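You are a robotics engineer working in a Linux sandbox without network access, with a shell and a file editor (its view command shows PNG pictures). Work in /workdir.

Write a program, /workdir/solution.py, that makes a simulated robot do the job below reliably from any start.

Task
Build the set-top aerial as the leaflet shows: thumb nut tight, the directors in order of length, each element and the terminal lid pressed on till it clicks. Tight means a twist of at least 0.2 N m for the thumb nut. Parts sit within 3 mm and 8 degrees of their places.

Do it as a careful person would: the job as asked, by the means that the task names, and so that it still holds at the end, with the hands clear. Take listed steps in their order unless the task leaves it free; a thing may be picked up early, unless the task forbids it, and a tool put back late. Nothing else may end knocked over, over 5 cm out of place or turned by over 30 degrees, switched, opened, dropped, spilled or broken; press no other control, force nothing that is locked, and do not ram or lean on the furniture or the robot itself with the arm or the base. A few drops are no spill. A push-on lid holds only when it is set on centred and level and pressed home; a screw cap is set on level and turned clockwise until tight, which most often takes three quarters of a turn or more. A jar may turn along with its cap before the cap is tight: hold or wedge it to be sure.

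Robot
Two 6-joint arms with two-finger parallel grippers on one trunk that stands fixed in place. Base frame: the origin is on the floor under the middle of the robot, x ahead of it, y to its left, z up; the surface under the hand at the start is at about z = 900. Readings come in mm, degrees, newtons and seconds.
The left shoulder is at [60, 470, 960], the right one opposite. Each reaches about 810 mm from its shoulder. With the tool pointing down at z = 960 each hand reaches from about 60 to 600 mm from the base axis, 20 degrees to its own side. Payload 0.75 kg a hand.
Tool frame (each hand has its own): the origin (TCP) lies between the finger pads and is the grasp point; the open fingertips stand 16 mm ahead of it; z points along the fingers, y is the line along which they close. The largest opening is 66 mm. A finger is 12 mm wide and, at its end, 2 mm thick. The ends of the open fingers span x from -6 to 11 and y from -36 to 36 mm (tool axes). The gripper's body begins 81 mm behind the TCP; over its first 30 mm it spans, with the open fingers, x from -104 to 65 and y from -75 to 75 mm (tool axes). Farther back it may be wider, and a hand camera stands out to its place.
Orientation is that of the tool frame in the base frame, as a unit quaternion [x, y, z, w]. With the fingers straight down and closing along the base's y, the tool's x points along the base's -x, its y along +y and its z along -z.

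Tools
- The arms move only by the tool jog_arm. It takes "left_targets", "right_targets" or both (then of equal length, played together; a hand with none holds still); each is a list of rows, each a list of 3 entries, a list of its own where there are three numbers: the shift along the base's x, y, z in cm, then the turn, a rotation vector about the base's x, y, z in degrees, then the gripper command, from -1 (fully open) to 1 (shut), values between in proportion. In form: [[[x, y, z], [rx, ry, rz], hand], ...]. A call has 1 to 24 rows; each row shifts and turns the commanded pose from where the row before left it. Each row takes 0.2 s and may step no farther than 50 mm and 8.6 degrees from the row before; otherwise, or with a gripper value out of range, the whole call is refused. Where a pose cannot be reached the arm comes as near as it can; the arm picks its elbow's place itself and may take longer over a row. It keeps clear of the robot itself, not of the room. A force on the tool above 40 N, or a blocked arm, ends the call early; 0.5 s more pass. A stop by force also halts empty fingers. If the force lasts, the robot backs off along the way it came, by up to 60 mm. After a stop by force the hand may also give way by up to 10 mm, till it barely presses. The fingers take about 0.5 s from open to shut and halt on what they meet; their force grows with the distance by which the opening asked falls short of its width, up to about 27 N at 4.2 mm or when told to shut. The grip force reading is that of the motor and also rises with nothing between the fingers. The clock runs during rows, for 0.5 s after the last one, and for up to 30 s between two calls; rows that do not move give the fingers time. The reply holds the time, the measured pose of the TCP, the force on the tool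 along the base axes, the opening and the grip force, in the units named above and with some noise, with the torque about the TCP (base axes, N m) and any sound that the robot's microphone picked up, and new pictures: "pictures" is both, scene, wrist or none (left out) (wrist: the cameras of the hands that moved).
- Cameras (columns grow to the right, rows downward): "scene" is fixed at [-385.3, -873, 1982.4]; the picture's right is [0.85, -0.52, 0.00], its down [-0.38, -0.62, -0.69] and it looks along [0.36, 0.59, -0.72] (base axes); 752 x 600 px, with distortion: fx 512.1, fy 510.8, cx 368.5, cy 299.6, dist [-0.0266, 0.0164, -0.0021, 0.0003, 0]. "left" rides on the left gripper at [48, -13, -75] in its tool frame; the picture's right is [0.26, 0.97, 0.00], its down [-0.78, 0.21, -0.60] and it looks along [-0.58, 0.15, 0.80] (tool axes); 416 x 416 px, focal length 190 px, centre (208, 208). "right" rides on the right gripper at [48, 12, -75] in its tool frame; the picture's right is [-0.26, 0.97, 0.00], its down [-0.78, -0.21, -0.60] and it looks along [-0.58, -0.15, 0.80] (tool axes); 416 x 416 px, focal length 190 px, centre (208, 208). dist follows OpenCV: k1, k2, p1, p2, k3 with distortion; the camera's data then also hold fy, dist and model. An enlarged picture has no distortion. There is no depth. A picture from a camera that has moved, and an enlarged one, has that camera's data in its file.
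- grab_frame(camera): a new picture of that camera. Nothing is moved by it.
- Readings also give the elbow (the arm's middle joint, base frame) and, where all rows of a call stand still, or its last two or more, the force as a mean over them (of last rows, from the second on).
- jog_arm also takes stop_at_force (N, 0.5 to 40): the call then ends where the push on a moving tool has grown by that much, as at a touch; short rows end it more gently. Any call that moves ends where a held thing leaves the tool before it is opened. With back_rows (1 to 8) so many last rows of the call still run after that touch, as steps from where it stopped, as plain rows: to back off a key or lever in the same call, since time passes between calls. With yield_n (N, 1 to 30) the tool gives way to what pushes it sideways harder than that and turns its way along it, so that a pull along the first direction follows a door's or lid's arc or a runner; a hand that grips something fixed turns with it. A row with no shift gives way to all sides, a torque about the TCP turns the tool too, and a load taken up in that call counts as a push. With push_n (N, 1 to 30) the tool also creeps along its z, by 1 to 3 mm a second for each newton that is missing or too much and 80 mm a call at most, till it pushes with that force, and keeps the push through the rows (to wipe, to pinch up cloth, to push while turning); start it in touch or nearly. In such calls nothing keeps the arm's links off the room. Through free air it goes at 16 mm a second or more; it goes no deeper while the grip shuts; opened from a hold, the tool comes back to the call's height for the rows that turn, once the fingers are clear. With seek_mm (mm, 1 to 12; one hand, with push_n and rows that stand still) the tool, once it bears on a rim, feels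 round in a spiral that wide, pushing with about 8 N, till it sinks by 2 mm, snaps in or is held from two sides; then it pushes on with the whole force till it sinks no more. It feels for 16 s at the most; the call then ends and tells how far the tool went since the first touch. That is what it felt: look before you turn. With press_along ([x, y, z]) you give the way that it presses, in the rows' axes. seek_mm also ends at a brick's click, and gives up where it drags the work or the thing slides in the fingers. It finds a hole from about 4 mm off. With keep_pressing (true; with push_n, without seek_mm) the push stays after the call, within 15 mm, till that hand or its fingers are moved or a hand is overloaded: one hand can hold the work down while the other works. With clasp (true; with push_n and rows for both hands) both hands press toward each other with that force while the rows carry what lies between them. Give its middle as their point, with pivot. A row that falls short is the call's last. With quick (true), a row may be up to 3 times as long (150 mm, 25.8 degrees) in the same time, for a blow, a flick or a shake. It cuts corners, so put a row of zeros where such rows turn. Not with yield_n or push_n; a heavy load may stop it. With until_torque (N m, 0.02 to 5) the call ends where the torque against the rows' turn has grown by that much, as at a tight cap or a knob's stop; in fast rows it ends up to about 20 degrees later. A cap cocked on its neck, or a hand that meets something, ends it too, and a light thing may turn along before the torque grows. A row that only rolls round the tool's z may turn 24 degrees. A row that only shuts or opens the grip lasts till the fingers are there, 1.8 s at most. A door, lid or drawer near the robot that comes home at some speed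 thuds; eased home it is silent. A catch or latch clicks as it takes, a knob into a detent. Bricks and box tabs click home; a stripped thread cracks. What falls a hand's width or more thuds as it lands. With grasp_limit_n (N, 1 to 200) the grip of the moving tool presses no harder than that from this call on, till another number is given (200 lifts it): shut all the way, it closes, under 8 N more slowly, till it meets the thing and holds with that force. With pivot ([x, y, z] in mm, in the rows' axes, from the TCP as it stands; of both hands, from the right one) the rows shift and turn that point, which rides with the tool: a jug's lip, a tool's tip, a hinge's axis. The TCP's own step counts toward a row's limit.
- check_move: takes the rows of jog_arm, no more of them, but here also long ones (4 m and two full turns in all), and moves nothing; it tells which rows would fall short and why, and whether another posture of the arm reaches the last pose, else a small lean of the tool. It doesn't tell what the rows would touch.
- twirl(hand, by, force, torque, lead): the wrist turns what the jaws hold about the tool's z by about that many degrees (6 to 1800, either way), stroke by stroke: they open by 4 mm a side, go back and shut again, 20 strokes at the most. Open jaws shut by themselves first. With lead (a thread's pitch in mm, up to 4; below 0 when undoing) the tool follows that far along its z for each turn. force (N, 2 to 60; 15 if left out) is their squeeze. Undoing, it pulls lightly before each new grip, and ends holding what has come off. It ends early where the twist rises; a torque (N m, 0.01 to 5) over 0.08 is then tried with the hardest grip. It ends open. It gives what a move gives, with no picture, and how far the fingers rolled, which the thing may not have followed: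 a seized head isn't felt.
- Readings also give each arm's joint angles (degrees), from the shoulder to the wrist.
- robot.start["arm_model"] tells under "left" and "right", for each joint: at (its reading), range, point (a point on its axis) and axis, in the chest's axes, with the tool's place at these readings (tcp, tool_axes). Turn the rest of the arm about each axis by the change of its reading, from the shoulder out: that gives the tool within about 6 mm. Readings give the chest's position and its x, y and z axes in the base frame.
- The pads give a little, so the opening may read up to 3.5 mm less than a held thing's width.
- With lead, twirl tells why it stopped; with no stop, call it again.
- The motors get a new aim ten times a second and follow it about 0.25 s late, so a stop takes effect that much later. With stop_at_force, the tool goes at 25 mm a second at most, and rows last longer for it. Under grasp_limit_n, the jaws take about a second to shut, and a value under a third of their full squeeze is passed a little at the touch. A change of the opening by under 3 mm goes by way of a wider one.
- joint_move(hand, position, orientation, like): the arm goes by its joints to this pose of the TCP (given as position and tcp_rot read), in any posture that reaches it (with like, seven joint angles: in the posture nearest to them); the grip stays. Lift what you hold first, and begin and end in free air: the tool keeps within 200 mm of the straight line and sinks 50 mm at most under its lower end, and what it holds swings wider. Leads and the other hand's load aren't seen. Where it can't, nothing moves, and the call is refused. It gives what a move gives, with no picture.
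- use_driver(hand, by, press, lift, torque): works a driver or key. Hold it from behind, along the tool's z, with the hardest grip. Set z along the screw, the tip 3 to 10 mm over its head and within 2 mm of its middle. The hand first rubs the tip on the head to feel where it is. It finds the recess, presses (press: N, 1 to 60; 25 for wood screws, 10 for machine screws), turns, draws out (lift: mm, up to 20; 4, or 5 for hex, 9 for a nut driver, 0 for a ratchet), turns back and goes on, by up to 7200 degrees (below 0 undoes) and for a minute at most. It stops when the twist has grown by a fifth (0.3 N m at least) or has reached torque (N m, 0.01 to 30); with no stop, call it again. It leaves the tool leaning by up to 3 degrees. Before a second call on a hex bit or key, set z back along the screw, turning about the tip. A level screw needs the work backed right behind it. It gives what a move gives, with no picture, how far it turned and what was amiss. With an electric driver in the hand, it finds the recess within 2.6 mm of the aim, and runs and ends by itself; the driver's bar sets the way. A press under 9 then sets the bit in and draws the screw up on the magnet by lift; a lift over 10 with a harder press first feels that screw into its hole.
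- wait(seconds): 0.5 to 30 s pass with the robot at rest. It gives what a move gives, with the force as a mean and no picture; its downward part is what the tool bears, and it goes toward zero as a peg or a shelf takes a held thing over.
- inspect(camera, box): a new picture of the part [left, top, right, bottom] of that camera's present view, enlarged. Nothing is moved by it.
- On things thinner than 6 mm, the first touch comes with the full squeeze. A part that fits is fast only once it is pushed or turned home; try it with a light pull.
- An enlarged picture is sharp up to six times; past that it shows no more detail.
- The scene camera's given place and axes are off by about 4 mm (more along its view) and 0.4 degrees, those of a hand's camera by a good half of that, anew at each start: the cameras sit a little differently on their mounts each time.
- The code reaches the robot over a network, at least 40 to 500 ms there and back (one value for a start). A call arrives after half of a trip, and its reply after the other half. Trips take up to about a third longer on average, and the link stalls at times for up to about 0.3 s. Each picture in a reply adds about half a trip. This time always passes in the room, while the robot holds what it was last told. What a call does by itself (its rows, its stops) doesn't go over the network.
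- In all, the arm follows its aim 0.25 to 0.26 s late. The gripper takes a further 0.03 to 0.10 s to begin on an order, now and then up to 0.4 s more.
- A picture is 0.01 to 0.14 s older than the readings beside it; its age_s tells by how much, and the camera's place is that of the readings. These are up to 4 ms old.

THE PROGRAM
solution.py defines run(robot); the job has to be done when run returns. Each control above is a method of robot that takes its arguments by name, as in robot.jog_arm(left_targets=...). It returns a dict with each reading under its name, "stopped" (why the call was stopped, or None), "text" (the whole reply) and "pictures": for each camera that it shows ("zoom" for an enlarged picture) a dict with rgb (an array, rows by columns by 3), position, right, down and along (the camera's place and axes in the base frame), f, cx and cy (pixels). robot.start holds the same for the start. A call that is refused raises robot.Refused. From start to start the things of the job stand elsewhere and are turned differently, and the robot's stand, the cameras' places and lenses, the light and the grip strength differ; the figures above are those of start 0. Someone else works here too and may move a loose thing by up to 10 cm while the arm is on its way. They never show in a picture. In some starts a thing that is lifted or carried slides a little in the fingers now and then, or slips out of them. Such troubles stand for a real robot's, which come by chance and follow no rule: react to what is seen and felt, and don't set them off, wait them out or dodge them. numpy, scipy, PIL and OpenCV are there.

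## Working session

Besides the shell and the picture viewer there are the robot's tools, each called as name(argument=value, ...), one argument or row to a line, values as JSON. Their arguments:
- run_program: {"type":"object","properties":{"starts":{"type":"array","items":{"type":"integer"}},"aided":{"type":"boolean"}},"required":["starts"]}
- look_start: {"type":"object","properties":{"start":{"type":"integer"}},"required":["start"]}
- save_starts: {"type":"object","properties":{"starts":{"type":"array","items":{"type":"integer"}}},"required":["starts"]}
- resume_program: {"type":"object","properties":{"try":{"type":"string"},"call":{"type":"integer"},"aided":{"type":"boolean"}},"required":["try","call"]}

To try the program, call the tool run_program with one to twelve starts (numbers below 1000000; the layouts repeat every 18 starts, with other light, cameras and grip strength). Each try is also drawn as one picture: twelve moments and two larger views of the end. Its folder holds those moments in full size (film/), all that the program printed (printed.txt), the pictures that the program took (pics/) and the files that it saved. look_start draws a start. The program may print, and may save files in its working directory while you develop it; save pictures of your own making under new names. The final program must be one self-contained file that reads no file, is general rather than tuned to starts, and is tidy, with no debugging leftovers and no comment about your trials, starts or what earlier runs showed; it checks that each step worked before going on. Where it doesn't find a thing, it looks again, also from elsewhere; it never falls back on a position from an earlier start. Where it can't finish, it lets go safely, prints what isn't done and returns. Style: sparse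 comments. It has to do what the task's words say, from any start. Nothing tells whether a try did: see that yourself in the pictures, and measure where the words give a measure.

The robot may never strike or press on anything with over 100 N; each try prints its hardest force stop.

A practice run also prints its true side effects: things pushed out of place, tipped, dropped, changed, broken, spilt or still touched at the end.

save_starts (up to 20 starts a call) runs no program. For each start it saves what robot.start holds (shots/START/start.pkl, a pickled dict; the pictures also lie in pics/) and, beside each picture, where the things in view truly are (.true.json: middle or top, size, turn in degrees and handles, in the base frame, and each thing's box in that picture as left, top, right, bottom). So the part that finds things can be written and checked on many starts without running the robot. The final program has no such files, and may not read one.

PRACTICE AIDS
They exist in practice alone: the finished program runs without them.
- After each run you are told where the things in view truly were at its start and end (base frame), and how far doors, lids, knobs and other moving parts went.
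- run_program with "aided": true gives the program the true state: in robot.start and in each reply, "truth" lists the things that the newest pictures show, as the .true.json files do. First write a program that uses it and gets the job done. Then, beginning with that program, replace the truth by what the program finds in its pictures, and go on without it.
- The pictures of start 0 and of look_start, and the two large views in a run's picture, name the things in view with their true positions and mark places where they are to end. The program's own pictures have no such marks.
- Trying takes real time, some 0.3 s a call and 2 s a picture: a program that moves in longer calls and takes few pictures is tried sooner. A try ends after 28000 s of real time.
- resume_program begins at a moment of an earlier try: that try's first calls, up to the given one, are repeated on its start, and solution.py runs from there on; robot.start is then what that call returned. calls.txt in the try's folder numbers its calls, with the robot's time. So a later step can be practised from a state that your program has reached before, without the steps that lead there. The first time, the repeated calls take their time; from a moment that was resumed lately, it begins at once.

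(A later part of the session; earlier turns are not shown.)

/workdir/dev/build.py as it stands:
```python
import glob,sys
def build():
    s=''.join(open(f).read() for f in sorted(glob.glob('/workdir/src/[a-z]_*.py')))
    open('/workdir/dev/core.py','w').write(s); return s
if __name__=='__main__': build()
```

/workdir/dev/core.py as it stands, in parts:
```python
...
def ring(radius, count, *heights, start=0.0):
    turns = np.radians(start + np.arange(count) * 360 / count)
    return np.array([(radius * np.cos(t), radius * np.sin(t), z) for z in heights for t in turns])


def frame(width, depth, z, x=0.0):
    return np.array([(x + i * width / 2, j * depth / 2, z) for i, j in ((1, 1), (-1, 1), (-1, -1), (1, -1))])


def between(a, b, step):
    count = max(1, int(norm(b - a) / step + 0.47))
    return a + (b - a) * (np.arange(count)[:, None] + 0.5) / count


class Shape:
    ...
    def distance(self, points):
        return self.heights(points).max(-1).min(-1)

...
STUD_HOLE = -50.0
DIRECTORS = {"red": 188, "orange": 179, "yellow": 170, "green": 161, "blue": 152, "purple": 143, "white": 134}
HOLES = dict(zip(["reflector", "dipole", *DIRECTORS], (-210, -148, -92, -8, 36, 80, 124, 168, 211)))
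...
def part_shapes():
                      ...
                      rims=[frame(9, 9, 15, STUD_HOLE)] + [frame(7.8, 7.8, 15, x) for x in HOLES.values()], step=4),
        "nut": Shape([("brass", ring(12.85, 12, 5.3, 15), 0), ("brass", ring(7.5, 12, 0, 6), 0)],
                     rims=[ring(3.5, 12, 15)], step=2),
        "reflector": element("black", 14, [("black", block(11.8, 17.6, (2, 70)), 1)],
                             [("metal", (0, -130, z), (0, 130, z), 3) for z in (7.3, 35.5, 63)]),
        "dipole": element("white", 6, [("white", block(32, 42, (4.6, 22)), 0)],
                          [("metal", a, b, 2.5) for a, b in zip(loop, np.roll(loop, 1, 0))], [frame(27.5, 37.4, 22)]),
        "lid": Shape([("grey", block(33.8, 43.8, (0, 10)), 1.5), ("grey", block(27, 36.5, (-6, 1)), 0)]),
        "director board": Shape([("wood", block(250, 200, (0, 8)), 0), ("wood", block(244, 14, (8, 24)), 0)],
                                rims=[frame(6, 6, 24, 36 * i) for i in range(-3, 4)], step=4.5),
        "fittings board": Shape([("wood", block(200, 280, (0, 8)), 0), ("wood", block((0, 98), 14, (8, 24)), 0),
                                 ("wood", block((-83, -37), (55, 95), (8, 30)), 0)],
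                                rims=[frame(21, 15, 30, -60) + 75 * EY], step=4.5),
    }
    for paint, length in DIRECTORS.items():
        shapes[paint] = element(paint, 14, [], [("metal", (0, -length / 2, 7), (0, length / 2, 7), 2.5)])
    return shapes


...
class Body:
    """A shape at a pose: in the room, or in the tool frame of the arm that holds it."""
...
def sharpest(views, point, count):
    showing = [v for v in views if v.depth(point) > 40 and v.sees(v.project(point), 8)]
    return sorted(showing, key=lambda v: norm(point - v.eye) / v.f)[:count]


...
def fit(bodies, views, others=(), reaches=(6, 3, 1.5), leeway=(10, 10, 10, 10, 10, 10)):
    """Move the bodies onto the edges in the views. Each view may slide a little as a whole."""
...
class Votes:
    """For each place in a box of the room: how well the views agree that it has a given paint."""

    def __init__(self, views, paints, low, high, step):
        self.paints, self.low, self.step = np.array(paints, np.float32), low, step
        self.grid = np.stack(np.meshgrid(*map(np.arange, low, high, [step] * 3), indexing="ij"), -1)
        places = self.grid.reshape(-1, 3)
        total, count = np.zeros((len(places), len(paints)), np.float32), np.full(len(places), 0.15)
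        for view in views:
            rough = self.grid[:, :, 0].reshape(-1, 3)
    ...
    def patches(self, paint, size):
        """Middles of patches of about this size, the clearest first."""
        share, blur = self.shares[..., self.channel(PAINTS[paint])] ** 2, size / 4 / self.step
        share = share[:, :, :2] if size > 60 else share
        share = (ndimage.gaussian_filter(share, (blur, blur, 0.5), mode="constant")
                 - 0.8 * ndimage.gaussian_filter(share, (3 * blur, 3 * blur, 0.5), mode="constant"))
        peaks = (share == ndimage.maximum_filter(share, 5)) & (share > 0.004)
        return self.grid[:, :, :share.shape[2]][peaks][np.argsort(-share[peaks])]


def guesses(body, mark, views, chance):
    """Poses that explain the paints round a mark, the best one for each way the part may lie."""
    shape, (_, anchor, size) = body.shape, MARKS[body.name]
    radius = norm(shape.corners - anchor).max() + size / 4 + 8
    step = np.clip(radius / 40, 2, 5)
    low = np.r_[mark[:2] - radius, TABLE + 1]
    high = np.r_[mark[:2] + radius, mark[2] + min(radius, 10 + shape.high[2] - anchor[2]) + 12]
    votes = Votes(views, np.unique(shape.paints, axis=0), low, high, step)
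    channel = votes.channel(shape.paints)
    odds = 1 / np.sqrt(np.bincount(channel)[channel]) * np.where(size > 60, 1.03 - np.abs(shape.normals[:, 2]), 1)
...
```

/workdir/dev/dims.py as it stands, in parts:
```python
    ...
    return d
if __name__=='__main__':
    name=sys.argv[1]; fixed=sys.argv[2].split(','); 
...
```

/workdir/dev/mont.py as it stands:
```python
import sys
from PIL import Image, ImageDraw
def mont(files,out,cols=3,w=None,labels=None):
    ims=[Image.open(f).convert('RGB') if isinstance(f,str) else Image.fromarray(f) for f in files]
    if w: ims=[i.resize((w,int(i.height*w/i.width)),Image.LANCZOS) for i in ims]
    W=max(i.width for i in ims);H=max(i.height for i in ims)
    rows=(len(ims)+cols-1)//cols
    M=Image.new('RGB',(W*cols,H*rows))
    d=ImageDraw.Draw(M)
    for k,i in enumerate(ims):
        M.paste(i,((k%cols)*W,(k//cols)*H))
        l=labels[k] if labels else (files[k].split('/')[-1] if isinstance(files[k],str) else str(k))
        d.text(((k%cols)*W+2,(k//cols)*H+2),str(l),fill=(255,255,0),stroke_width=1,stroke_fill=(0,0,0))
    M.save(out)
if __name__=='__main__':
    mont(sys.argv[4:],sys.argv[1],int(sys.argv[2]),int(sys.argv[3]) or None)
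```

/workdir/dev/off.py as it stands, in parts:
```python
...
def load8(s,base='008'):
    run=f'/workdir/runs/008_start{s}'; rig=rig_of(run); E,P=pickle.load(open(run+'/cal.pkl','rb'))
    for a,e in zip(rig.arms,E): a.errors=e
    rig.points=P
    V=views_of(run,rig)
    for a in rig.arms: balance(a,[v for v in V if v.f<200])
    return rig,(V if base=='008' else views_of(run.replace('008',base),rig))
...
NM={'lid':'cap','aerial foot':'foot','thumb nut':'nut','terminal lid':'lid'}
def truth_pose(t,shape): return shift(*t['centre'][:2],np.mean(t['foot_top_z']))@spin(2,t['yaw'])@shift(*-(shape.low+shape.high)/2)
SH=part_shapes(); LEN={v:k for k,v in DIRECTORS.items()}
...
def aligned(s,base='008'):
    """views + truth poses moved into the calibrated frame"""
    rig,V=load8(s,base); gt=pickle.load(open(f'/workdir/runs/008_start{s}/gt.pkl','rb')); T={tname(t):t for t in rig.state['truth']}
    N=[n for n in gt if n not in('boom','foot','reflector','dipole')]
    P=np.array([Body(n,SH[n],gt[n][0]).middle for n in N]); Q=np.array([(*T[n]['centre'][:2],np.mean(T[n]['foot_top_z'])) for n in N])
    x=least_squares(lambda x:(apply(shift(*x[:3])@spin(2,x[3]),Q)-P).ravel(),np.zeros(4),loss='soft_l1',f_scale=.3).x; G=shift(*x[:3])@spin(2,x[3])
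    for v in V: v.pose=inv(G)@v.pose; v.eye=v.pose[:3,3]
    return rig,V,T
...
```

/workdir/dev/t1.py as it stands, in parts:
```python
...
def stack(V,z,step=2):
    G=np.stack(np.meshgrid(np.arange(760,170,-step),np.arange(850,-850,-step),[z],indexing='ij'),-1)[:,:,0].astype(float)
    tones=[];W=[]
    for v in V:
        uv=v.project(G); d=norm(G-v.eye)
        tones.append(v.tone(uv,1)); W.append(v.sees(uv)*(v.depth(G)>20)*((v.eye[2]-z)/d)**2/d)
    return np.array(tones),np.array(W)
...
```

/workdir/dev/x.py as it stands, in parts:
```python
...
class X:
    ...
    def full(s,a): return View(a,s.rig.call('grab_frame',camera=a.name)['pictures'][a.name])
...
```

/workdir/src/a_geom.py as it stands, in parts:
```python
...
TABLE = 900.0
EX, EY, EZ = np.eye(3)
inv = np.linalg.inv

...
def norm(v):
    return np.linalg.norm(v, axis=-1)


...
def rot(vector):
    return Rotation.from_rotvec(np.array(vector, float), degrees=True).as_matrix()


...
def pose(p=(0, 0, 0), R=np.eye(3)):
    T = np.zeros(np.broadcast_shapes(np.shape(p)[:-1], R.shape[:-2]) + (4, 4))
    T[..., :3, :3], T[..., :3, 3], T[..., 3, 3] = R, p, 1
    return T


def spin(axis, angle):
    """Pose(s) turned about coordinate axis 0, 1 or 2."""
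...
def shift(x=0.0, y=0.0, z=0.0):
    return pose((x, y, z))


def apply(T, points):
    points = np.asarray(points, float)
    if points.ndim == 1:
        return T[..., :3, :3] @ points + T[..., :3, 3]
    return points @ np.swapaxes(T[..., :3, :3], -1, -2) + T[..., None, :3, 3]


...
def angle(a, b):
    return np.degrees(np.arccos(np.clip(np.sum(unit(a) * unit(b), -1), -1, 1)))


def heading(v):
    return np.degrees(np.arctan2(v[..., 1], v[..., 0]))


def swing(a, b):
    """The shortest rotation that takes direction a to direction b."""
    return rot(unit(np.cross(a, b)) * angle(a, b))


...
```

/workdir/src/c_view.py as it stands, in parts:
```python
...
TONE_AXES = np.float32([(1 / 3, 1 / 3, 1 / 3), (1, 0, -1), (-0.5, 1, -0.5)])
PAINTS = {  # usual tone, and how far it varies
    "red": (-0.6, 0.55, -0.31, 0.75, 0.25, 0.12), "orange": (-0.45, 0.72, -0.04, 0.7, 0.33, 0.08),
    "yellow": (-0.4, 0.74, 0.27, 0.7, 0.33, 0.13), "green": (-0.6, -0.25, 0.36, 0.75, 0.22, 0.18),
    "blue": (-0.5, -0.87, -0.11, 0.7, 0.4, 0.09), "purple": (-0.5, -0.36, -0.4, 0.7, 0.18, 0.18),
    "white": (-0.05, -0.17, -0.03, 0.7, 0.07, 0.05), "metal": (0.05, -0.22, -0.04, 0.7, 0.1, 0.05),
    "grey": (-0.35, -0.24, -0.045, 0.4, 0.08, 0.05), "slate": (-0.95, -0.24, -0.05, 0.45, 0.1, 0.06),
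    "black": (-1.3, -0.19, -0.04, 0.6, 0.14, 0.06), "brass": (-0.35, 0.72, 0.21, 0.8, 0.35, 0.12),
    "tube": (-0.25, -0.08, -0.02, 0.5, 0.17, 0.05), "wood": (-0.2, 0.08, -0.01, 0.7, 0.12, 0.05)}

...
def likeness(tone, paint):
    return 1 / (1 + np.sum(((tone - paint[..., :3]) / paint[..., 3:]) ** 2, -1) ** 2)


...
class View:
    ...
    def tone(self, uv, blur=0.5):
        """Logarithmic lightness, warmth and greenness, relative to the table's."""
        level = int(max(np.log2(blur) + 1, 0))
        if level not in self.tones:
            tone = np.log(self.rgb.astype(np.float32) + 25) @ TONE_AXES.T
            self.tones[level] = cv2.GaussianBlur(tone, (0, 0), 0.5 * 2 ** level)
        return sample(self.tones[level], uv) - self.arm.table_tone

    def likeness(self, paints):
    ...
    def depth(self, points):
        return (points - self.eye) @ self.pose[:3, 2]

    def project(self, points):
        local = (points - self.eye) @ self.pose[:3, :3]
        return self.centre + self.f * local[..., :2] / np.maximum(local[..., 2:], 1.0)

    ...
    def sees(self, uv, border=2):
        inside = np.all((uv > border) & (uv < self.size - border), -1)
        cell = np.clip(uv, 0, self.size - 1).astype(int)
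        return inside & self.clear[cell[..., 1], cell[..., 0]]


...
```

View /workdir/tmp/a.png

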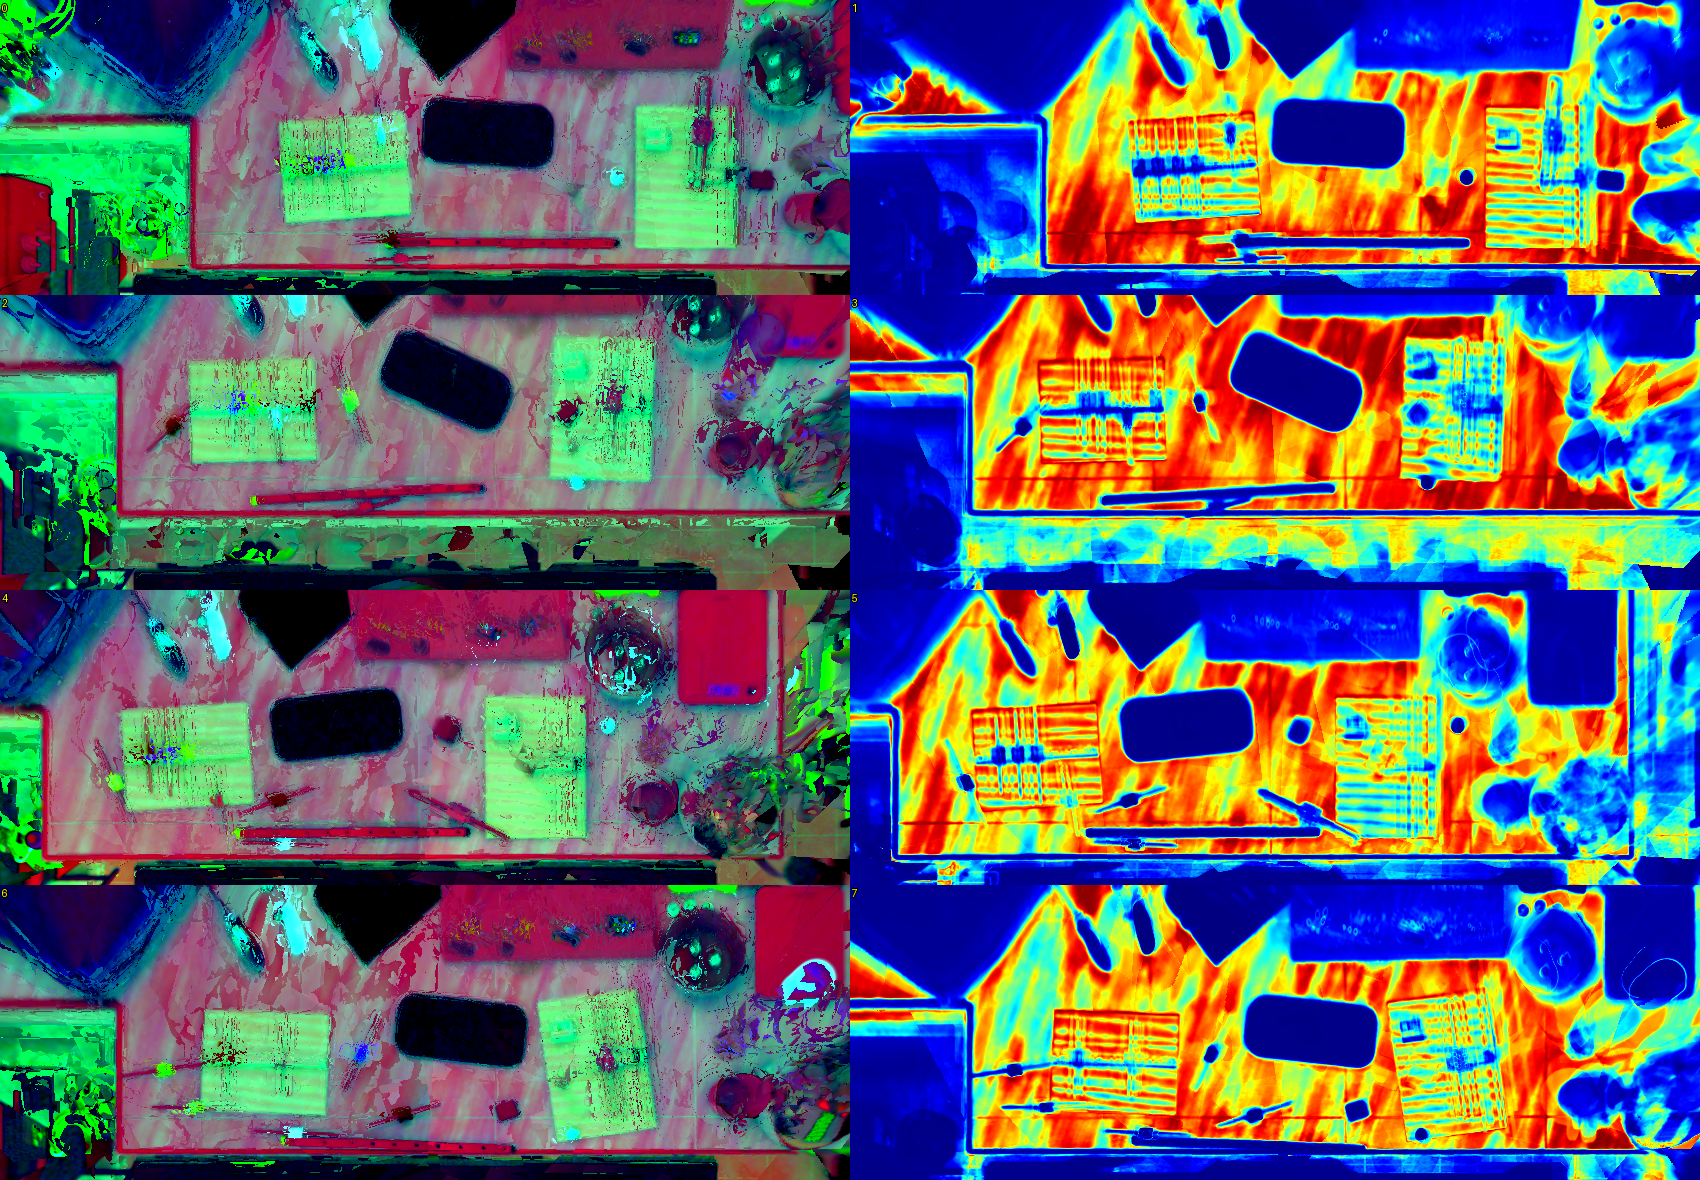

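```bash
cd /workdir && export OMP_NUM_THREADS=1 && python - <<'E'
import re
p='src/c_view.py'; s=open(p).read()
s=s.replace('''"tube": (-0.25, -0.08, -0.02, 0.5, 0.17, 0.05), "wood": (-0.2, 0.08, -0.01, 0.7, 0.12, 0.05)}''','''"tube": (-0.25, -0.08, -0.02, 0.5, 0.17, 0.05), "wood": (-0.15, 0.15, -0.01, 0.7, 0.09, 0.05),
    "table": (-0.1, 0.02, 0, 0.6, 0.11, 0.05)}''')
open(p,'w').write(s)
E
cat > src/h_find.py <<'E'


# ---------------------------------------------------------------- finding parts

WORK_LOW, WORK_HIGH = np.array([180, -900, TABLE + 3]), np.array([760, 900, TABLE + 125])
BOARDS = ("director board", "fittings board")
MARKS = {  # the patch of paint that gives a part away: paint, place, size
    "dipole": ("white", (0, 0, 13), 30), **{paint: (paint, (0, 0, 6), 18) for paint in DIRECTORS},
    "reflector": ("black", (0, 0, 30), 18), "nut": ("brass", (0, 0, 10), 20), "lid": ("grey", (0, 0, 5), 30),
    "mast": ("black", (0, 0, 95), 24)}
RESTING_UPS = {  # the directions of a part that can point up when it lies about
    "mast": [EZ, EX + 0.11 * EZ, EY + 0.06 * EZ], "nut": [EZ, -EZ, EX + 0.5 * EZ, EX + 2 * EZ],
    "lid": [EZ, -EZ, EX, EY], "reflector": [EZ, EX, EX + EZ],
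    **dict.fromkeys(["dipole", *DIRECTORS], [EZ, -EZ, EX, EX + EZ])}


def standing(up):
    return spin(0, 180) if up[2] < -0.99 else pose(R=swing(up, EZ))


def round_outline(corners, step):
    return np.concatenate([between(a, b, step) for a, b in zip(corners, np.roll(corners, 1, 0))])


class TopView:
    """The table from straight above: each cell has the median tone of all views."""

    STEP = 2

    def __init__(self, views, height):
        axes = map(np.arange, WORK_LOW[:2], WORK_HIGH[:2], [self.STEP] * 2)
        self.grid = np.stack(np.meshgrid(*axes, TABLE + height, indexing="ij"), -1)[:, :, 0]
        tones, weights = [], []
        for view in views:
            uv, steepness = view.project(self.grid), (view.eye[2] - TABLE) ** 2 / norm(self.grid - view.eye) ** 3
            tones.append(view.tone(uv))
            weights.append(np.float32(view.sees(uv) * (view.depth(self.grid) > 20) * steepness))
        plain = np.float32(PAINTS["table"])
        self.bare = sum(w * likeness(t, plain) for t, w in zip(tones, weights)) / (sum(weights) + 1e-9)
        tones, weights = np.array(tones), np.array(weights)
        order = np.argsort(tones[..., 0], 0)
        total = np.cumsum(np.take_along_axis(weights, order, 0), 0)
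        median = np.take_along_axis(order, (total >= total[-1] / 2).argmax(0)[None], 0)
        self.tone = np.take_along_axis(tones, median[..., None], 0)[0]

    def like(self, paint):
        return likeness(self.tone, np.float32(PAINTS[paint]))

    def cells(self, points):
        cell = np.clip((points[..., :2] - WORK_LOW[:2]) / self.STEP + 0.5, 0, np.array(self.bare.shape) - 1)
        return tuple(np.moveaxis(cell.astype(int), -1, 0))

    def match(self, layers, yaws, stride):
        """The pose on the table at which each layer's points read the most in its image."""
        (rows, columns), rim, found = self.bare.shape, 260, []
        layers = [(np.pad(np.float32(image) / len(points), rim), points) for image, points in layers]
        for yaw in yaws:
            total = sum(image[i:i + rows:stride, j:j + columns:stride] for image, points in layers
                        for i, j in np.round(apply(spin(2, yaw), points)[:, :2] / self.STEP).astype(int) + rim)
            x, y, _ = self.grid[::stride, ::stride][np.unravel_index(total.argmax(), total.shape)]
            found.append((total.max(), x, y, yaw))
        _, x, y, yaw = max(found)
        return shift(x, y, TABLE) @ spin(2, yaw)

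    def guesses(self, body):
        if body.name == "boom":
            light, holes = self.tone[..., 0], np.outer([STUD_HOLE, *HOLES.values()], EX)
            spots = np.minimum(ndimage.black_tophat(ndimage.gaussian_filter(light, 0.8), 7), 0.5)
            return [self.match([(3 * spots, holes), (self.like("metal"), holes + 12 * EX)], np.arange(0, 360, 1.2), 1)]
        paint, size = self.like("slate" if body.name == "foot" else "wood"), 2 * body.shape.high[:2]
        layers = [(sign * paint, round_outline(frame(*size - 12 * sign, 0), 30)) for sign in (1, -1)]
        where = self.match(layers, np.arange(0, 180, 2.5), 2)
        return [where, where @ spin(2, 180)]

    def front_edge(self):
        """A pose on the metal trim of the table's front, with x pointing onto the table."""
        line = np.outer(np.linspace(-450, 450, 19), EY)
        return self.match([(self.like("metal"), line), (self.like("table"), line + 12 * EX)], np.arange(-8, 8, 0.4), 1)

    def covered(self, bodies, size):
        """The cells under things at least this wide, other than the given bodies."""
        taken = self.bare < 0.55
        for body in bodies:
            local = apply(inv(body.pose), self.grid)
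            taken &= np.any((local < body.shape.low - 10) | (local > body.shape.high + 10), -1)
        disc = cv2.getStructuringElement(cv2.MORPH_ELLIPSE, (size // self.STEP | 1,) * 2)
        return cv2.morphologyEx(taken.astype(np.uint8), cv2.MORPH_OPEN, disc) > 0


class Votes:
    """For each place in a box of the room: how well the views agree that it has a given paint."""

    def __init__(self, views, paints, low, high, step):
        self.paints, self.low, self.step = np.array(paints, np.float32), low, step
        self.grid = np.stack(np.meshgrid(*map(np.arange, low, high, [step] * 3), indexing="ij"), -1)
        places = self.grid.reshape(-1, 3)
        total, count = np.zeros((len(places), len(paints)), np.float32), np.full(len(places), 0.15)
        witnesses = np.zeros(len(places))
        for view in views:
            rough = self.grid[:, :, 0].reshape(-1, 3)
            uv, slack = view.project(rough), view.f * (high[2] - low[2]) / 200
            near = np.all((uv > -slack) & (uv < view.size + slack), -1) & (norm(rough - view.eye) < 3.3 * view.f)
            index = np.nonzero(np.repeat(near, self.grid.shape[2]))[0]
            uv = view.project(places[index])
            seen = view.sees(uv)
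            index, (u, v) = index[seen], uv[seen].astype(int).T
            weight = np.minimum(view.f / norm(places[index] - view.eye), 1).astype(np.float32) ** 2
            total[index] += weight[:, None] * view.likeness(self.paints)[v, u]
            count[index] += weight
            witnesses[index] += 1
        count *= np.where(witnesses > 1, 1, 3)
        self.shares = (total / count[:, None]).reshape(self.grid.shape[:3] + (-1,))

    def channel(self, paints):
        return norm(np.asarray(paints)[..., None, :] - self.paints).argmin(-1)

    def read(self, points, channel):
        cell = np.clip((points - self.low) / self.step + 0.5, 0, np.array(self.grid.shape[:3]) - 1).astype(int)
        return self.shares[cell[..., 0], cell[..., 1], cell[..., 2], channel]

    def patches(self, paint, size):
        """Middles of patches of about this size, the clearest first."""
        share, blur = self.shares[..., self.channel(PAINTS[paint])] ** 2, size / 4 / self.step
        share = (ndimage.gaussian_filter(share, (blur, blur, 0.5), mode="constant")
                 - 0.8 * ndimage.gaussian_filter(share, (3 * blur, 3 * blur, 0.5), mode="constant"))
        peaks = (share == ndimage.maximum_filter(share, 5)) & (share > 0.004)
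        return self.grid[peaks][np.argsort(-share[peaks])]


def guesses(body, mark, views):
    """Poses that explain the paints round a mark, the best one for each way the part may lie."""
    shape, (_, anchor, size) = body.shape, MARKS[body.name]
    radius = norm(shape.corners - anchor).max() + size / 4 + 8
    low = np.r_[mark[:2] - radius, TABLE + 1]
    high = np.r_[mark[:2] + radius, mark[2] + min(radius, 10 + shape.high[2] - anchor[2]) + 20]
    votes = Votes(views, np.unique(shape.paints, axis=0), low, high, np.clip(radius / 40, 2, 3))
    channel = votes.channel(shape.paints)
    odds = 1 / np.sqrt(np.bincount(channel)[channel])
    pick = CHANCE.choice(len(channel), 160, p=odds / odds.sum())
    skin, normals, channel = shape.skin[pick] - anchor, shape.normals[pick], channel[pick]
    gyration = np.sqrt(np.mean(norm(skin) ** 2) - np.mean(skin ** 2, 0))

    def merit(T):
        inner = apply(T, skin - normals * (1.8 + size / 50))
        outer = apply(T, skin + normals * (3.5 + size / 50))
        sunk = np.maximum(TABLE - inner[..., 2].min(-1), 0)
        return np.mean(votes.read(inner, channel) - 0.7 * votes.read(outer, channel), -1) - 0.02 * sunk

    found = []
    for up in RESTING_UPS[body.name]:
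        for rise in (0, -22, 22) if body.name == "reflector" and up is EZ else (0,):
            T = pose(mark + rise * EZ) @ spin(2, np.arange(0, 360, 1.5)) @ standing(up)
            for spread in (9, 7, 5, 4, 3, 2, 1.5, 1):
                T = np.repeat(T[np.argsort(-merit(T))[:2 + int(spread * 2)]], 16, 0)
                noise = CHANCE.normal(size=(len(T), 6)) * spread * (np.arange(len(T)) % 16 > 0)[:, None]
                T = T @ pose(noise[:, :3] * (0.3 + size / 150), rot(noise[:, 3:] * np.minimum(40 / gyration, 0.5)))
            score = merit(T)
            found.append((score.max(), T[score.argmax()] @ shift(*-np.array(anchor))))
    return found


def rated(guess, merit=0.0):
    """Scores a fitted body that lies about; one that floats or is sunk in the table loses."""
    lowest = apply(guess.local, guess.shape.corners)[:, 2].min() - TABLE
    guess.merit = merit
    guess.score = (guess.support + 0.5 * merit + 0.03 * (guess.local[2, 2] > 0.94)
                   - 0.03 * max(-2.5 - lowest, lowest - 22, 0))
    return guess


def identify(body, marks, views, others):
    """The best fit of a loose part at each of the marks, the likeliest first."""
    found, most = [], 0.15
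    for mark in marks:
        showing = sharpest(views, mark, 7)
        if body.shape.high.max() > 110:
            showing += [v for v in views if v.f < 250 and v not in showing and norm(v.eye - mark) < 500]
        options = guesses(body, mark, showing) if len(showing) > 1 else []
        most, tries = max([most] + [merit for merit, _ in options]), []
        for merit, where in options:
            if merit > 0.55 * most:
                guess = Body(body.name, body.shape, where)
                fit([guess], sharpest(views, guess.middle, 5), others, leeway=(10, 10, 10, 4, 4, 10))
                tries.append(rated(guess, merit))
        found += sorted(tries, key=lambda guess: -guess.score)[:1]
    return sorted(found, key=lambda guess: -guess.score)


def identify_flat(body, top, views, others):
    tries = [Body(body.name, body.shape, where) for where in top.guesses(body)]
    for guess in tries:
        near = sorted(views, key=lambda view: norm(view.eye - guess.middle) / view.f)
        fit([guess], near[:12], others, leeway=(5, 5, 2, 0.05, 0.05, 3))
    return max(map(rated, tries), key=lambda guess: guess.score)
E
sed -i 's/^inv = np.linalg.inv/CHANCE = np.random.default_rng(0)\ninv = np.linalg.inv/' src/a_geom.py
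cat > dev/t_find.py <<'E'
from off import *
def cmp(b,t,G=np.eye(4)):
    c=apply(G,np.array([*t['centre'][:2],np.mean(t['foot_top_z'])])); e=norm(b.middle-c); til=abs(angle(b.local[:3,2],EZ)-t['tilt'])
    yaw=abs((heading(b.local[:3,0])-t['yaw']+90)%180-90) if t['tilt']<60 and b.name!='nut' else 0
    if b.name in('boom','fittings board'): yaw=abs((heading(b.local[:3,0])-t['yaw']+180)%360-180)
    return e,til,yaw
if __name__=='__main__':
  for s in map(int,sys.argv[1:]):
    rig,V,T=aligned(s); V=[v for v in V if v.f<200]; t0=time.time()
    top=TopView(V,12); ground=TopView(V,2); edge=ground.front_edge(); B=[]; out=[f'{s} edge {edge[0,3]:.0f}/{heading(edge[:3,0]):.1f}']
    def rep(b,marks=None):
        B.append(b); n=b.name
        if n in T:
            e=cmp(b,T[n]); bad=e[0]>4 or max(e[1:])>10
            out.append(f'{"**" if bad else ""}{n[:4]} {b.support:.2f}/{b.merit:.2f}'.replace('0.','.')+(f' {np.round(e)}'+(f' rank {np.argmin(norm(marks-T[n]["centre"]))}' if marks is not None else '') if bad else ''))
    for n in ('foot',*BOARDS,'boom'): rep(identify_flat(Body(n,SH[n]),top,V,B))
    out.append(f'{time.time()-t0:.0f}s')
    big=ground.covered(B,70)
    votes=Votes(V,[PAINTS[p] for p in {m[0] for m in MARKS.values()}],WORK_LOW,WORK_HIGH,6)
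    for n,(paint,anchor,size) in MARKS.items():
        marks=votes.patches(paint,size); marks=marks[~big[ground.cells(marks)]&(apply(inv(edge),marks)[:,0]>-5)]
        for o in B:
            if 'board' not in o.name: marks=marks[o.shape.distance(apply(inv(o.local),marks))>4]
        b=identify(Body(n,SH[n]),marks[:4],V,B)
        if not b: out.append(f'**{n} none'); continue
        rep(b[0],marks)
    print(*out,f'{time.time()-t0:.0f}s',flush=True)
    im=np.clip(np.exp((ground.tone+rig.arms[0].table_tone)@inv(TONE_AXES.T))-25,0,255).astype(np.uint8); im[ground.covered(B,30),0]=255; cv2.imwrite(f'tmp/top{s}.png',im[::-1,::-1,::-1])
E
(python dev/t_find.py 0 1 2 3 4 5 > tmp/f1.txt 2>&1 & python dev/t_find.py 6 7 8 10 13 16 > tmp/f2.txt 2>&1; wait; cat tmp/f1.txt tmp/f2.txt)
```

```text
0 edge 226/0.0 foot .45/.00 dire .27/.00 fitt .53/.00 boom .53/.00 4s dipo .60/.50 red .66/.46 oran .62/.48 yell .52/.45 gree .59/.53 blue .60/.60 purp .64/.54 whit .64/.58 refl .66/.48 nut .56/.45 **lid .43/.42 [ 4. 15.  2.] rank 0 mast .38/.33 21s
1 edge 226/0.0 foot .57/.00 dire .53/.00 **fitt .32/.00 [9. 0. 0.] boom .62/.00 3s dipo .74/.51 red .71/.45 oran .76/.53 yell .51/.39 **gree .16/.21 [857. 169.   0.] rank 6 blue .60/.44 purp .70/.52 whit .56/.47 refl .72/.48 nut .73/.46 lid .69/.51 **mast .14/.18 [740.  69.   0.] rank 4 19s
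2 edge 282/-1.2 foot .47/.00 dire .52/.00 **fitt .29/.00 [5. 0. 0.] boom .61/.00 3s dipo .62/.48 red .73/.52 oran .78/.52 yell .56/.48 gree .67/.54 blue .66/.53 purp .71/.52 whit .77/.55 refl .63/.47 nut .72/.50 lid .68/.46 mast .52/.36 19s
3 edge 276/0.0 foot .61/.00 dire .56/.00 boom .59/.00 3s dipo .62/.34 red .64/.40 oran .72/.54 yell .51/.36 gree .55/.45 blue .57/.54 purp .63/.45 whit .49/.41 refl .58/.34 nut .76/.43 **lid .56/.44 [ 2. 11.  1.] rank 0 mast .63/.35 21s
4 edge 226/0.0 foot .44/.00 dire .51/.00 boom .55/.00 3s dipo .66/.44 red .61/.39 oran .64/.43 yell .51/.46 gree .66/.58 blue .49/.44 purp .64/.47 whit .45/.52 refl .64/.43 **nut .61/.43 [ 1. 13.  0.] rank 0 **lid .47/.49 [ 1. 13.  0.] rank 0 mast .34/.37 20s
5 edge 326/0.0 foot .42/.00 dire .55/.00 fitt .45/.00 boom .59/.00 4s dipo .52/.39 red .63/.40 oran .59/.39 yell .54/.36 gree .60/.45 blue .58/.42 purp .69/.47 whit .57/.47 refl .56/.42 **nut .53/.49 [ 2. 45.  0.] rank 0 **lid .30/.39 [ 6. 17.  4.] rank 0 mast .47/.36 22s
6 edge 226/0.0 foot .52/.00 boom .63/.00 4s dipo .57/.42 red .73/.51 oran .66/.46 yell .47/.49 gree .71/.57 blue .65/.57 purp .72/.54 whit .70/.51 **refl .14/.18 [296.   8.  34.] rank 5 nut .65/.48 **lid .44/.41 [ 2. 12.  0.] rank 0 **mast .23/.25 [102.  95.   0.] rank 4 21s
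7 edge 226/0.0 foot .56/.00 dire .47/.00 boom .54/.00 3s dipo .69/.47 red .60/.41 oran .60/.47 yell .64/.52 gree .53/.50 blue .40/.42 purp .56/.51 whit .51/.48 refl .64/.45 **nut .65/.43 [ 2. 11.  0.] rank 0 lid .56/.42 mast .58/.36 19s
8 edge 326/-0.4 foot .49/.00 boom .56/.00 3s dipo .76/.47 red .63/.45 oran .57/.48 yell .54/.42 gree .54/.48 blue .59/.50 purp .61/.45 whit .50/.44 refl .71/.38 **lid .60/.50 [ 3. 12.  0.] rank 0 mast .65/.36 18s
10 edge 226/0.0 foot .57/.00 dire .51/.00 fitt .56/.00 boom .56/.00 3s dipo .68/.41 red .65/.44 oran .62/.41 yell .53/.34 gree .62/.49 blue .58/.54 purp .65/.47 whit .44/.37 refl .67/.44 nut .74/.48 lid .72/.45 mast .52/.38 19s
13 edge 234/-1.6 **foot .36/.00 [5. 0. 0.] **dire .30/.00 [5. 0. 0.] fitt .53/.00 boom .59/.00 3s dipo .75/.44 red .68/.47 oran .66/.48 yell .61/.48 gree .50/.47 blue .64/.59 purp .65/.57 **whit .19/.31 [465. 176.  89.] rank 4 refl .73/.45 nut .72/.37 lid .58/.43 mast .63/.35 20s
16 edge 224/0.0 foot .52/.00 dire .51/.00 boom .66/.00 4s dipo .59/.44 red .62/.37 oran .65/.41 yell .54/.46 gree .67/.43 blue .60/.42 purp .62/.39 whit .58/.39 refl .61/.51 nut .64/.42 lid .67/.46 mast .54/.32 22s
```

```bash
cd /workdir && export OMP_NUM_THREADS=1 && cat > dev/ed.py <<'E'
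import glob
def sub(a,b,n=1):
    hits=[f for f in glob.glob('/workdir/src/*.py') if a in open(f).read()]
    assert len(hits)==1,(len(hits),a[:70])
    s=open(hits[0]).read(); assert n==0 or s.count(a)==n,(s.count(a),a[:70]); open(hits[0],'w').write(s.replace(a,b))
def cut(a,z,b):
    """replace from a up to (not including) z"""
    hits=[f for f in glob.glob('/workdir/src/*.py') if a in open(f).read()]
    assert len(hits)==1,(len(hits),a[:70])
    s=open(hits[0]).read(); assert s.count(a)==1,a; i=s.index(a); j=len(s) if z is None else s.index(z,i+1); open(hits[0],'w').write(s[:i]+b+s[j:])
E
cd dev && python - <<'E'
from ed import *
cut('''        line = np.outer(np.linspace(-450''','''        for body in bodies:''','''        line, trim = np.outer(np.linspace(-550, 550, 31), EY), np.clip(-self.tone[..., 1], 0, 0.15)
        return self.match([(trim, line), (-trim, line - 8 * EX)], np.arange(-6, 6, 0.25), 1)

    def covered(self, edge, bodies, size):
        """The cells under things at least this wide, other than the given bodies."""
        taken = (self.bare < 0.55) & (apply(inv(edge), self.grid)[..., 0] > 20)
''')
sub('''    def patches(self, paint, size):''','''    def erase(self, body):
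        local = apply(inv(body.pose), self.grid)
        near = np.all((local > body.shape.low - 5) & (local < body.shape.high + 5), -1)
        near[near] = body.shape.distance(local[near]) < 5
        self.shares[near] = 0

    def patches(self, paint, size):''')
sub('''        where = self.match(layers, np.arange(0, 180, 2.5), 2)
        return [where, where @ spin(2, 180)]''','''        rough = heading(self.match(layers, np.arange(0, 180, 3), 2)[:3, 0])
        where = self.match(layers, rough + np.arange(-2, 2.1, 0.5), 1)
        return [where @ spin(2, turn) @ pose(start) for turn in (0, 180) for start in [0 * EX, *ring(3.5, 3, 0)]]''')
sub("fit([guess], near[:12], others, leeway","fit([guess], near[:12], others, reaches=(4, 2, 1.5), leeway")
sub('''        found += sorted(tries, key=lambda guess: -guess.score)[:1]
''','''        found += sorted(tries, key=lambda guess: -guess.score)[:1]
        if found and found[-1].score > 0.7:
            break
''')
s=open('t_find.py').read().replace('covered(B','covered(edge,B').replace('marks[:4]','marks[:12]').replace('''        for o in B:
            if 'board' not in o.name: marks=marks[o.shape.distance(apply(inv(o.local),marks))>4]
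''','').replace("        rep(b[0],marks)","        rep(b[0],marks); votes.erase(b[0])").replace("    for n,(paint","    votes.erase(B[0]); votes.erase(B[3])\n    for n,(paint").replace('''out.append(f'{"**" if bad else ""}''','''(bad or b.support<.45) and out.append(f'{"**" if bad else ""}''')
open('t_find.py','w').write(s)
E
cd ..; (python dev/t_find.py 0 1 2 3 4 5 > tmp/f1.txt 2>&1 & python dev/t_find.py 6 7 8 10 13 16 > tmp/f2.txt 2>&1; wait; cat tmp/f1.txt tmp/f2.txt); rm -f tmp/a.png; python dev/mont.py tmp/a.png 3 560 tmp/top{0,1,2,3,4,5,6,7,8,10,13,16}.png
```

```text
Traceback (most recent call last):
  File "/workdir/dev/t_find.py", line 10, in <module>
    top=TopView(V,12); ground=TopView(V,2); edge=ground.front_edge(); B=[]; out=[f'{s} edge {edge[0,3]:.0f}/{heading(edge[:3,0]):.1f}']
                                                 ~~~~~~~~~~~~~~~~~^^
  File "/workdir/dev/core.py", line 873, in front_edge
    return self.match([(trim, line), (-trim, line - 8 * EX)], np.arange(-6, 6, 0.25), 1)
           ~~~~~~~~~~^^^^^^^^^^^^^^^^^^^^^^^^^^^^^^^^^^^^^^^^^^^^^^^^^^^^^^^^^^^^^^^^^^^
  File "/workdir/dev/core.py", line 852, in match
    total = sum(image[i:i + rows:stride, j:j + columns:stride] for image, points in layers
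ValueError: operands could not be broadcast together with shapes (290,0) (290,900) 
Traceback (most recent call last):
  File "/workdir/dev/t_find.py", line 10, in <module>
    top=TopView(V,12); ground=TopView(V,2); edge=ground.front_edge(); B=[]; out=[f'{s} edge {edge[0,3]:.0f}/{heading(edge[:3,0]):.1f}']
                                                 ~~~~~~~~~~~~~~~~~^^
  File "/workdir/dev/core.py", line 873, in front_edge
    return self.match([(trim, line), (-trim, line - 8 * EX)], np.arange(-6, 6, 0.25), 1)
           ~~~~~~~~~~^^^^^^^^^^^^^^^^^^^^^^^^^^^^^^^^^^^^^^^^^^^^^^^^^^^^^^^^^^^^^^^^^^^
  File "/workdir/dev/core.py", line 852, in match
    total = sum(image[i:i + rows:stride, j:j + columns:stride] for image, points in layers
ValueError: operands could not be broadcast together with shapes (290,0) (290,900) 
```

View /workdir/tmp/a.png

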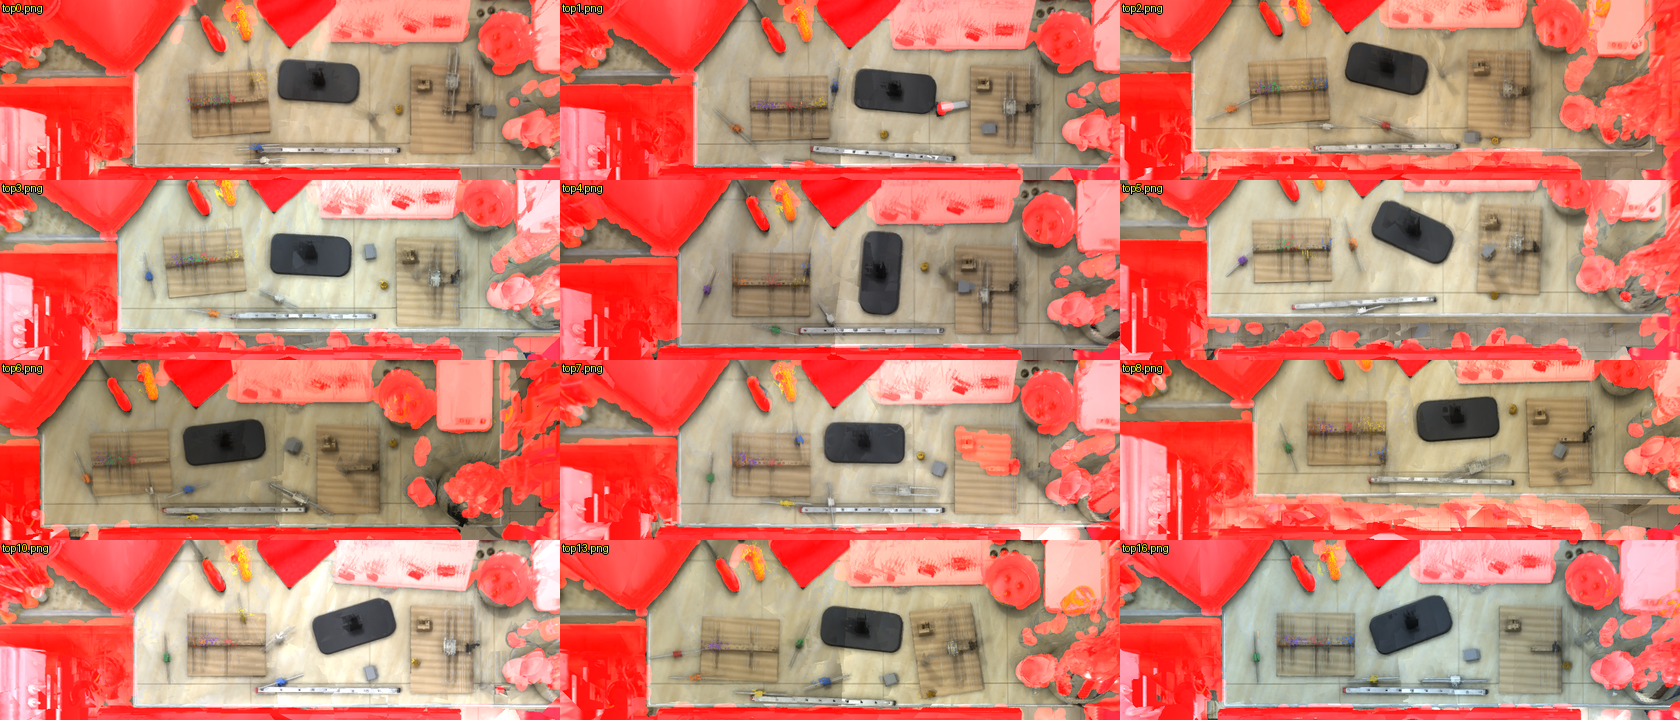

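```bash
cd /workdir && export OMP_NUM_THREADS=1 && cd dev && python - <<'E'
from ed import *
sub("self.bare.shape, 260, []","self.bare.shape, 280, []")
sub('''        paint, size = self.like("slate" if body.name == "foot" else "wood"), 2 * body.shape.high[:2]
''','''        paint = self.like("slate") if body.name == "foot" else np.clip(self.tone[..., 1], 0.04, 0.14)
        size = 2 * body.shape.high[:2]
''')
E
cd ..; rm -f tmp/a.png; cat > dev/t1.py <<'E'
from off import *
D={0:(0,0),1:(0,0),2:(50,200),3:(50,50),4:(0,50),5:(100,200),6:(0,300),7:(0,50),8:(100,0),10:(0,0),13:(0,150),16:(0,100)}
ims=[]
for s,d in D.items():
    rig,V=load8(s); V=[v for v in V if v.f<200]; c=np.array([440,-755.])+d; P=rig.points
    k=(norm(P[:,:2]-c)<42)&(P[:,2]>930)&(P[:,2]<1130)
    free=(P[:,2]>1035)&(P[:,2]<1140)&(P[:,0]>230)&(P[:,0]<580+d[0])&(P[:,1]>c[1]+60)&(P[:,1]<450)
    print(s,k.sum(),np.round(P[k,2]-900).astype(int)[:14],'false',free.sum(),rig.state['pictures']['scene']['position'],[sum(bool(v.sees(v.project(np.r_[c,z]))) for v in V) for z in(900,1000,1110)])
    if s in(0,6,13):
        for v in sharpest(V,np.r_[c,1000],5):
            u=np.clip(v.project(np.r_[c,1020]),90,326).astype(int); ims.append(v.rgb[u[1]-90:u[1]+90,u[0]-90:u[0]+90])
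mont(ims,'tmp/a.png',5,270)
E
python dev/t1.py
```

```text
0 7 [73 73 70 87 73 72 72] false 1 [-385.3 -873.  1982.4] [8, 8, 6]
1 0 [] false 3 [-1076.4 -1586.2  1945.3] [8, 7, 6]
2 0 [] false 0 [-537.5 -863.7 2159.2] [14, 11, 8]
3 1 [72] false 4 [   38.8 -1118.7  1601.8] [11, 12, 7]
4 2 [74 70] false 0 [-1102.4 -1595.   1836.9] [10, 10, 7]
5 1 [83] false 2 [-631.7 -898.4 1537.1] [13, 11, 7]
6 2 [ 58 212] false 3 [-1051.5  -656.5  1590. ] [12, 10, 9]
7 0 [] false 4 [   56.9 -1167.4  1626.7] [11, 10, 7]
8 1 [74] false 2 [ -856.5 -1090.7  2067.2] [10, 8, 7]
10 3 [73 70 71] false 1 [ -647.  -1553.3  2289.5] [8, 8, 6]
13 0 [] false 0 [ -670.8 -1195.6  1802.1] [10, 10, 9]
16 1 [210] false 1 [-671.3 -955.6 1694.1] [10, 10, 9]
```

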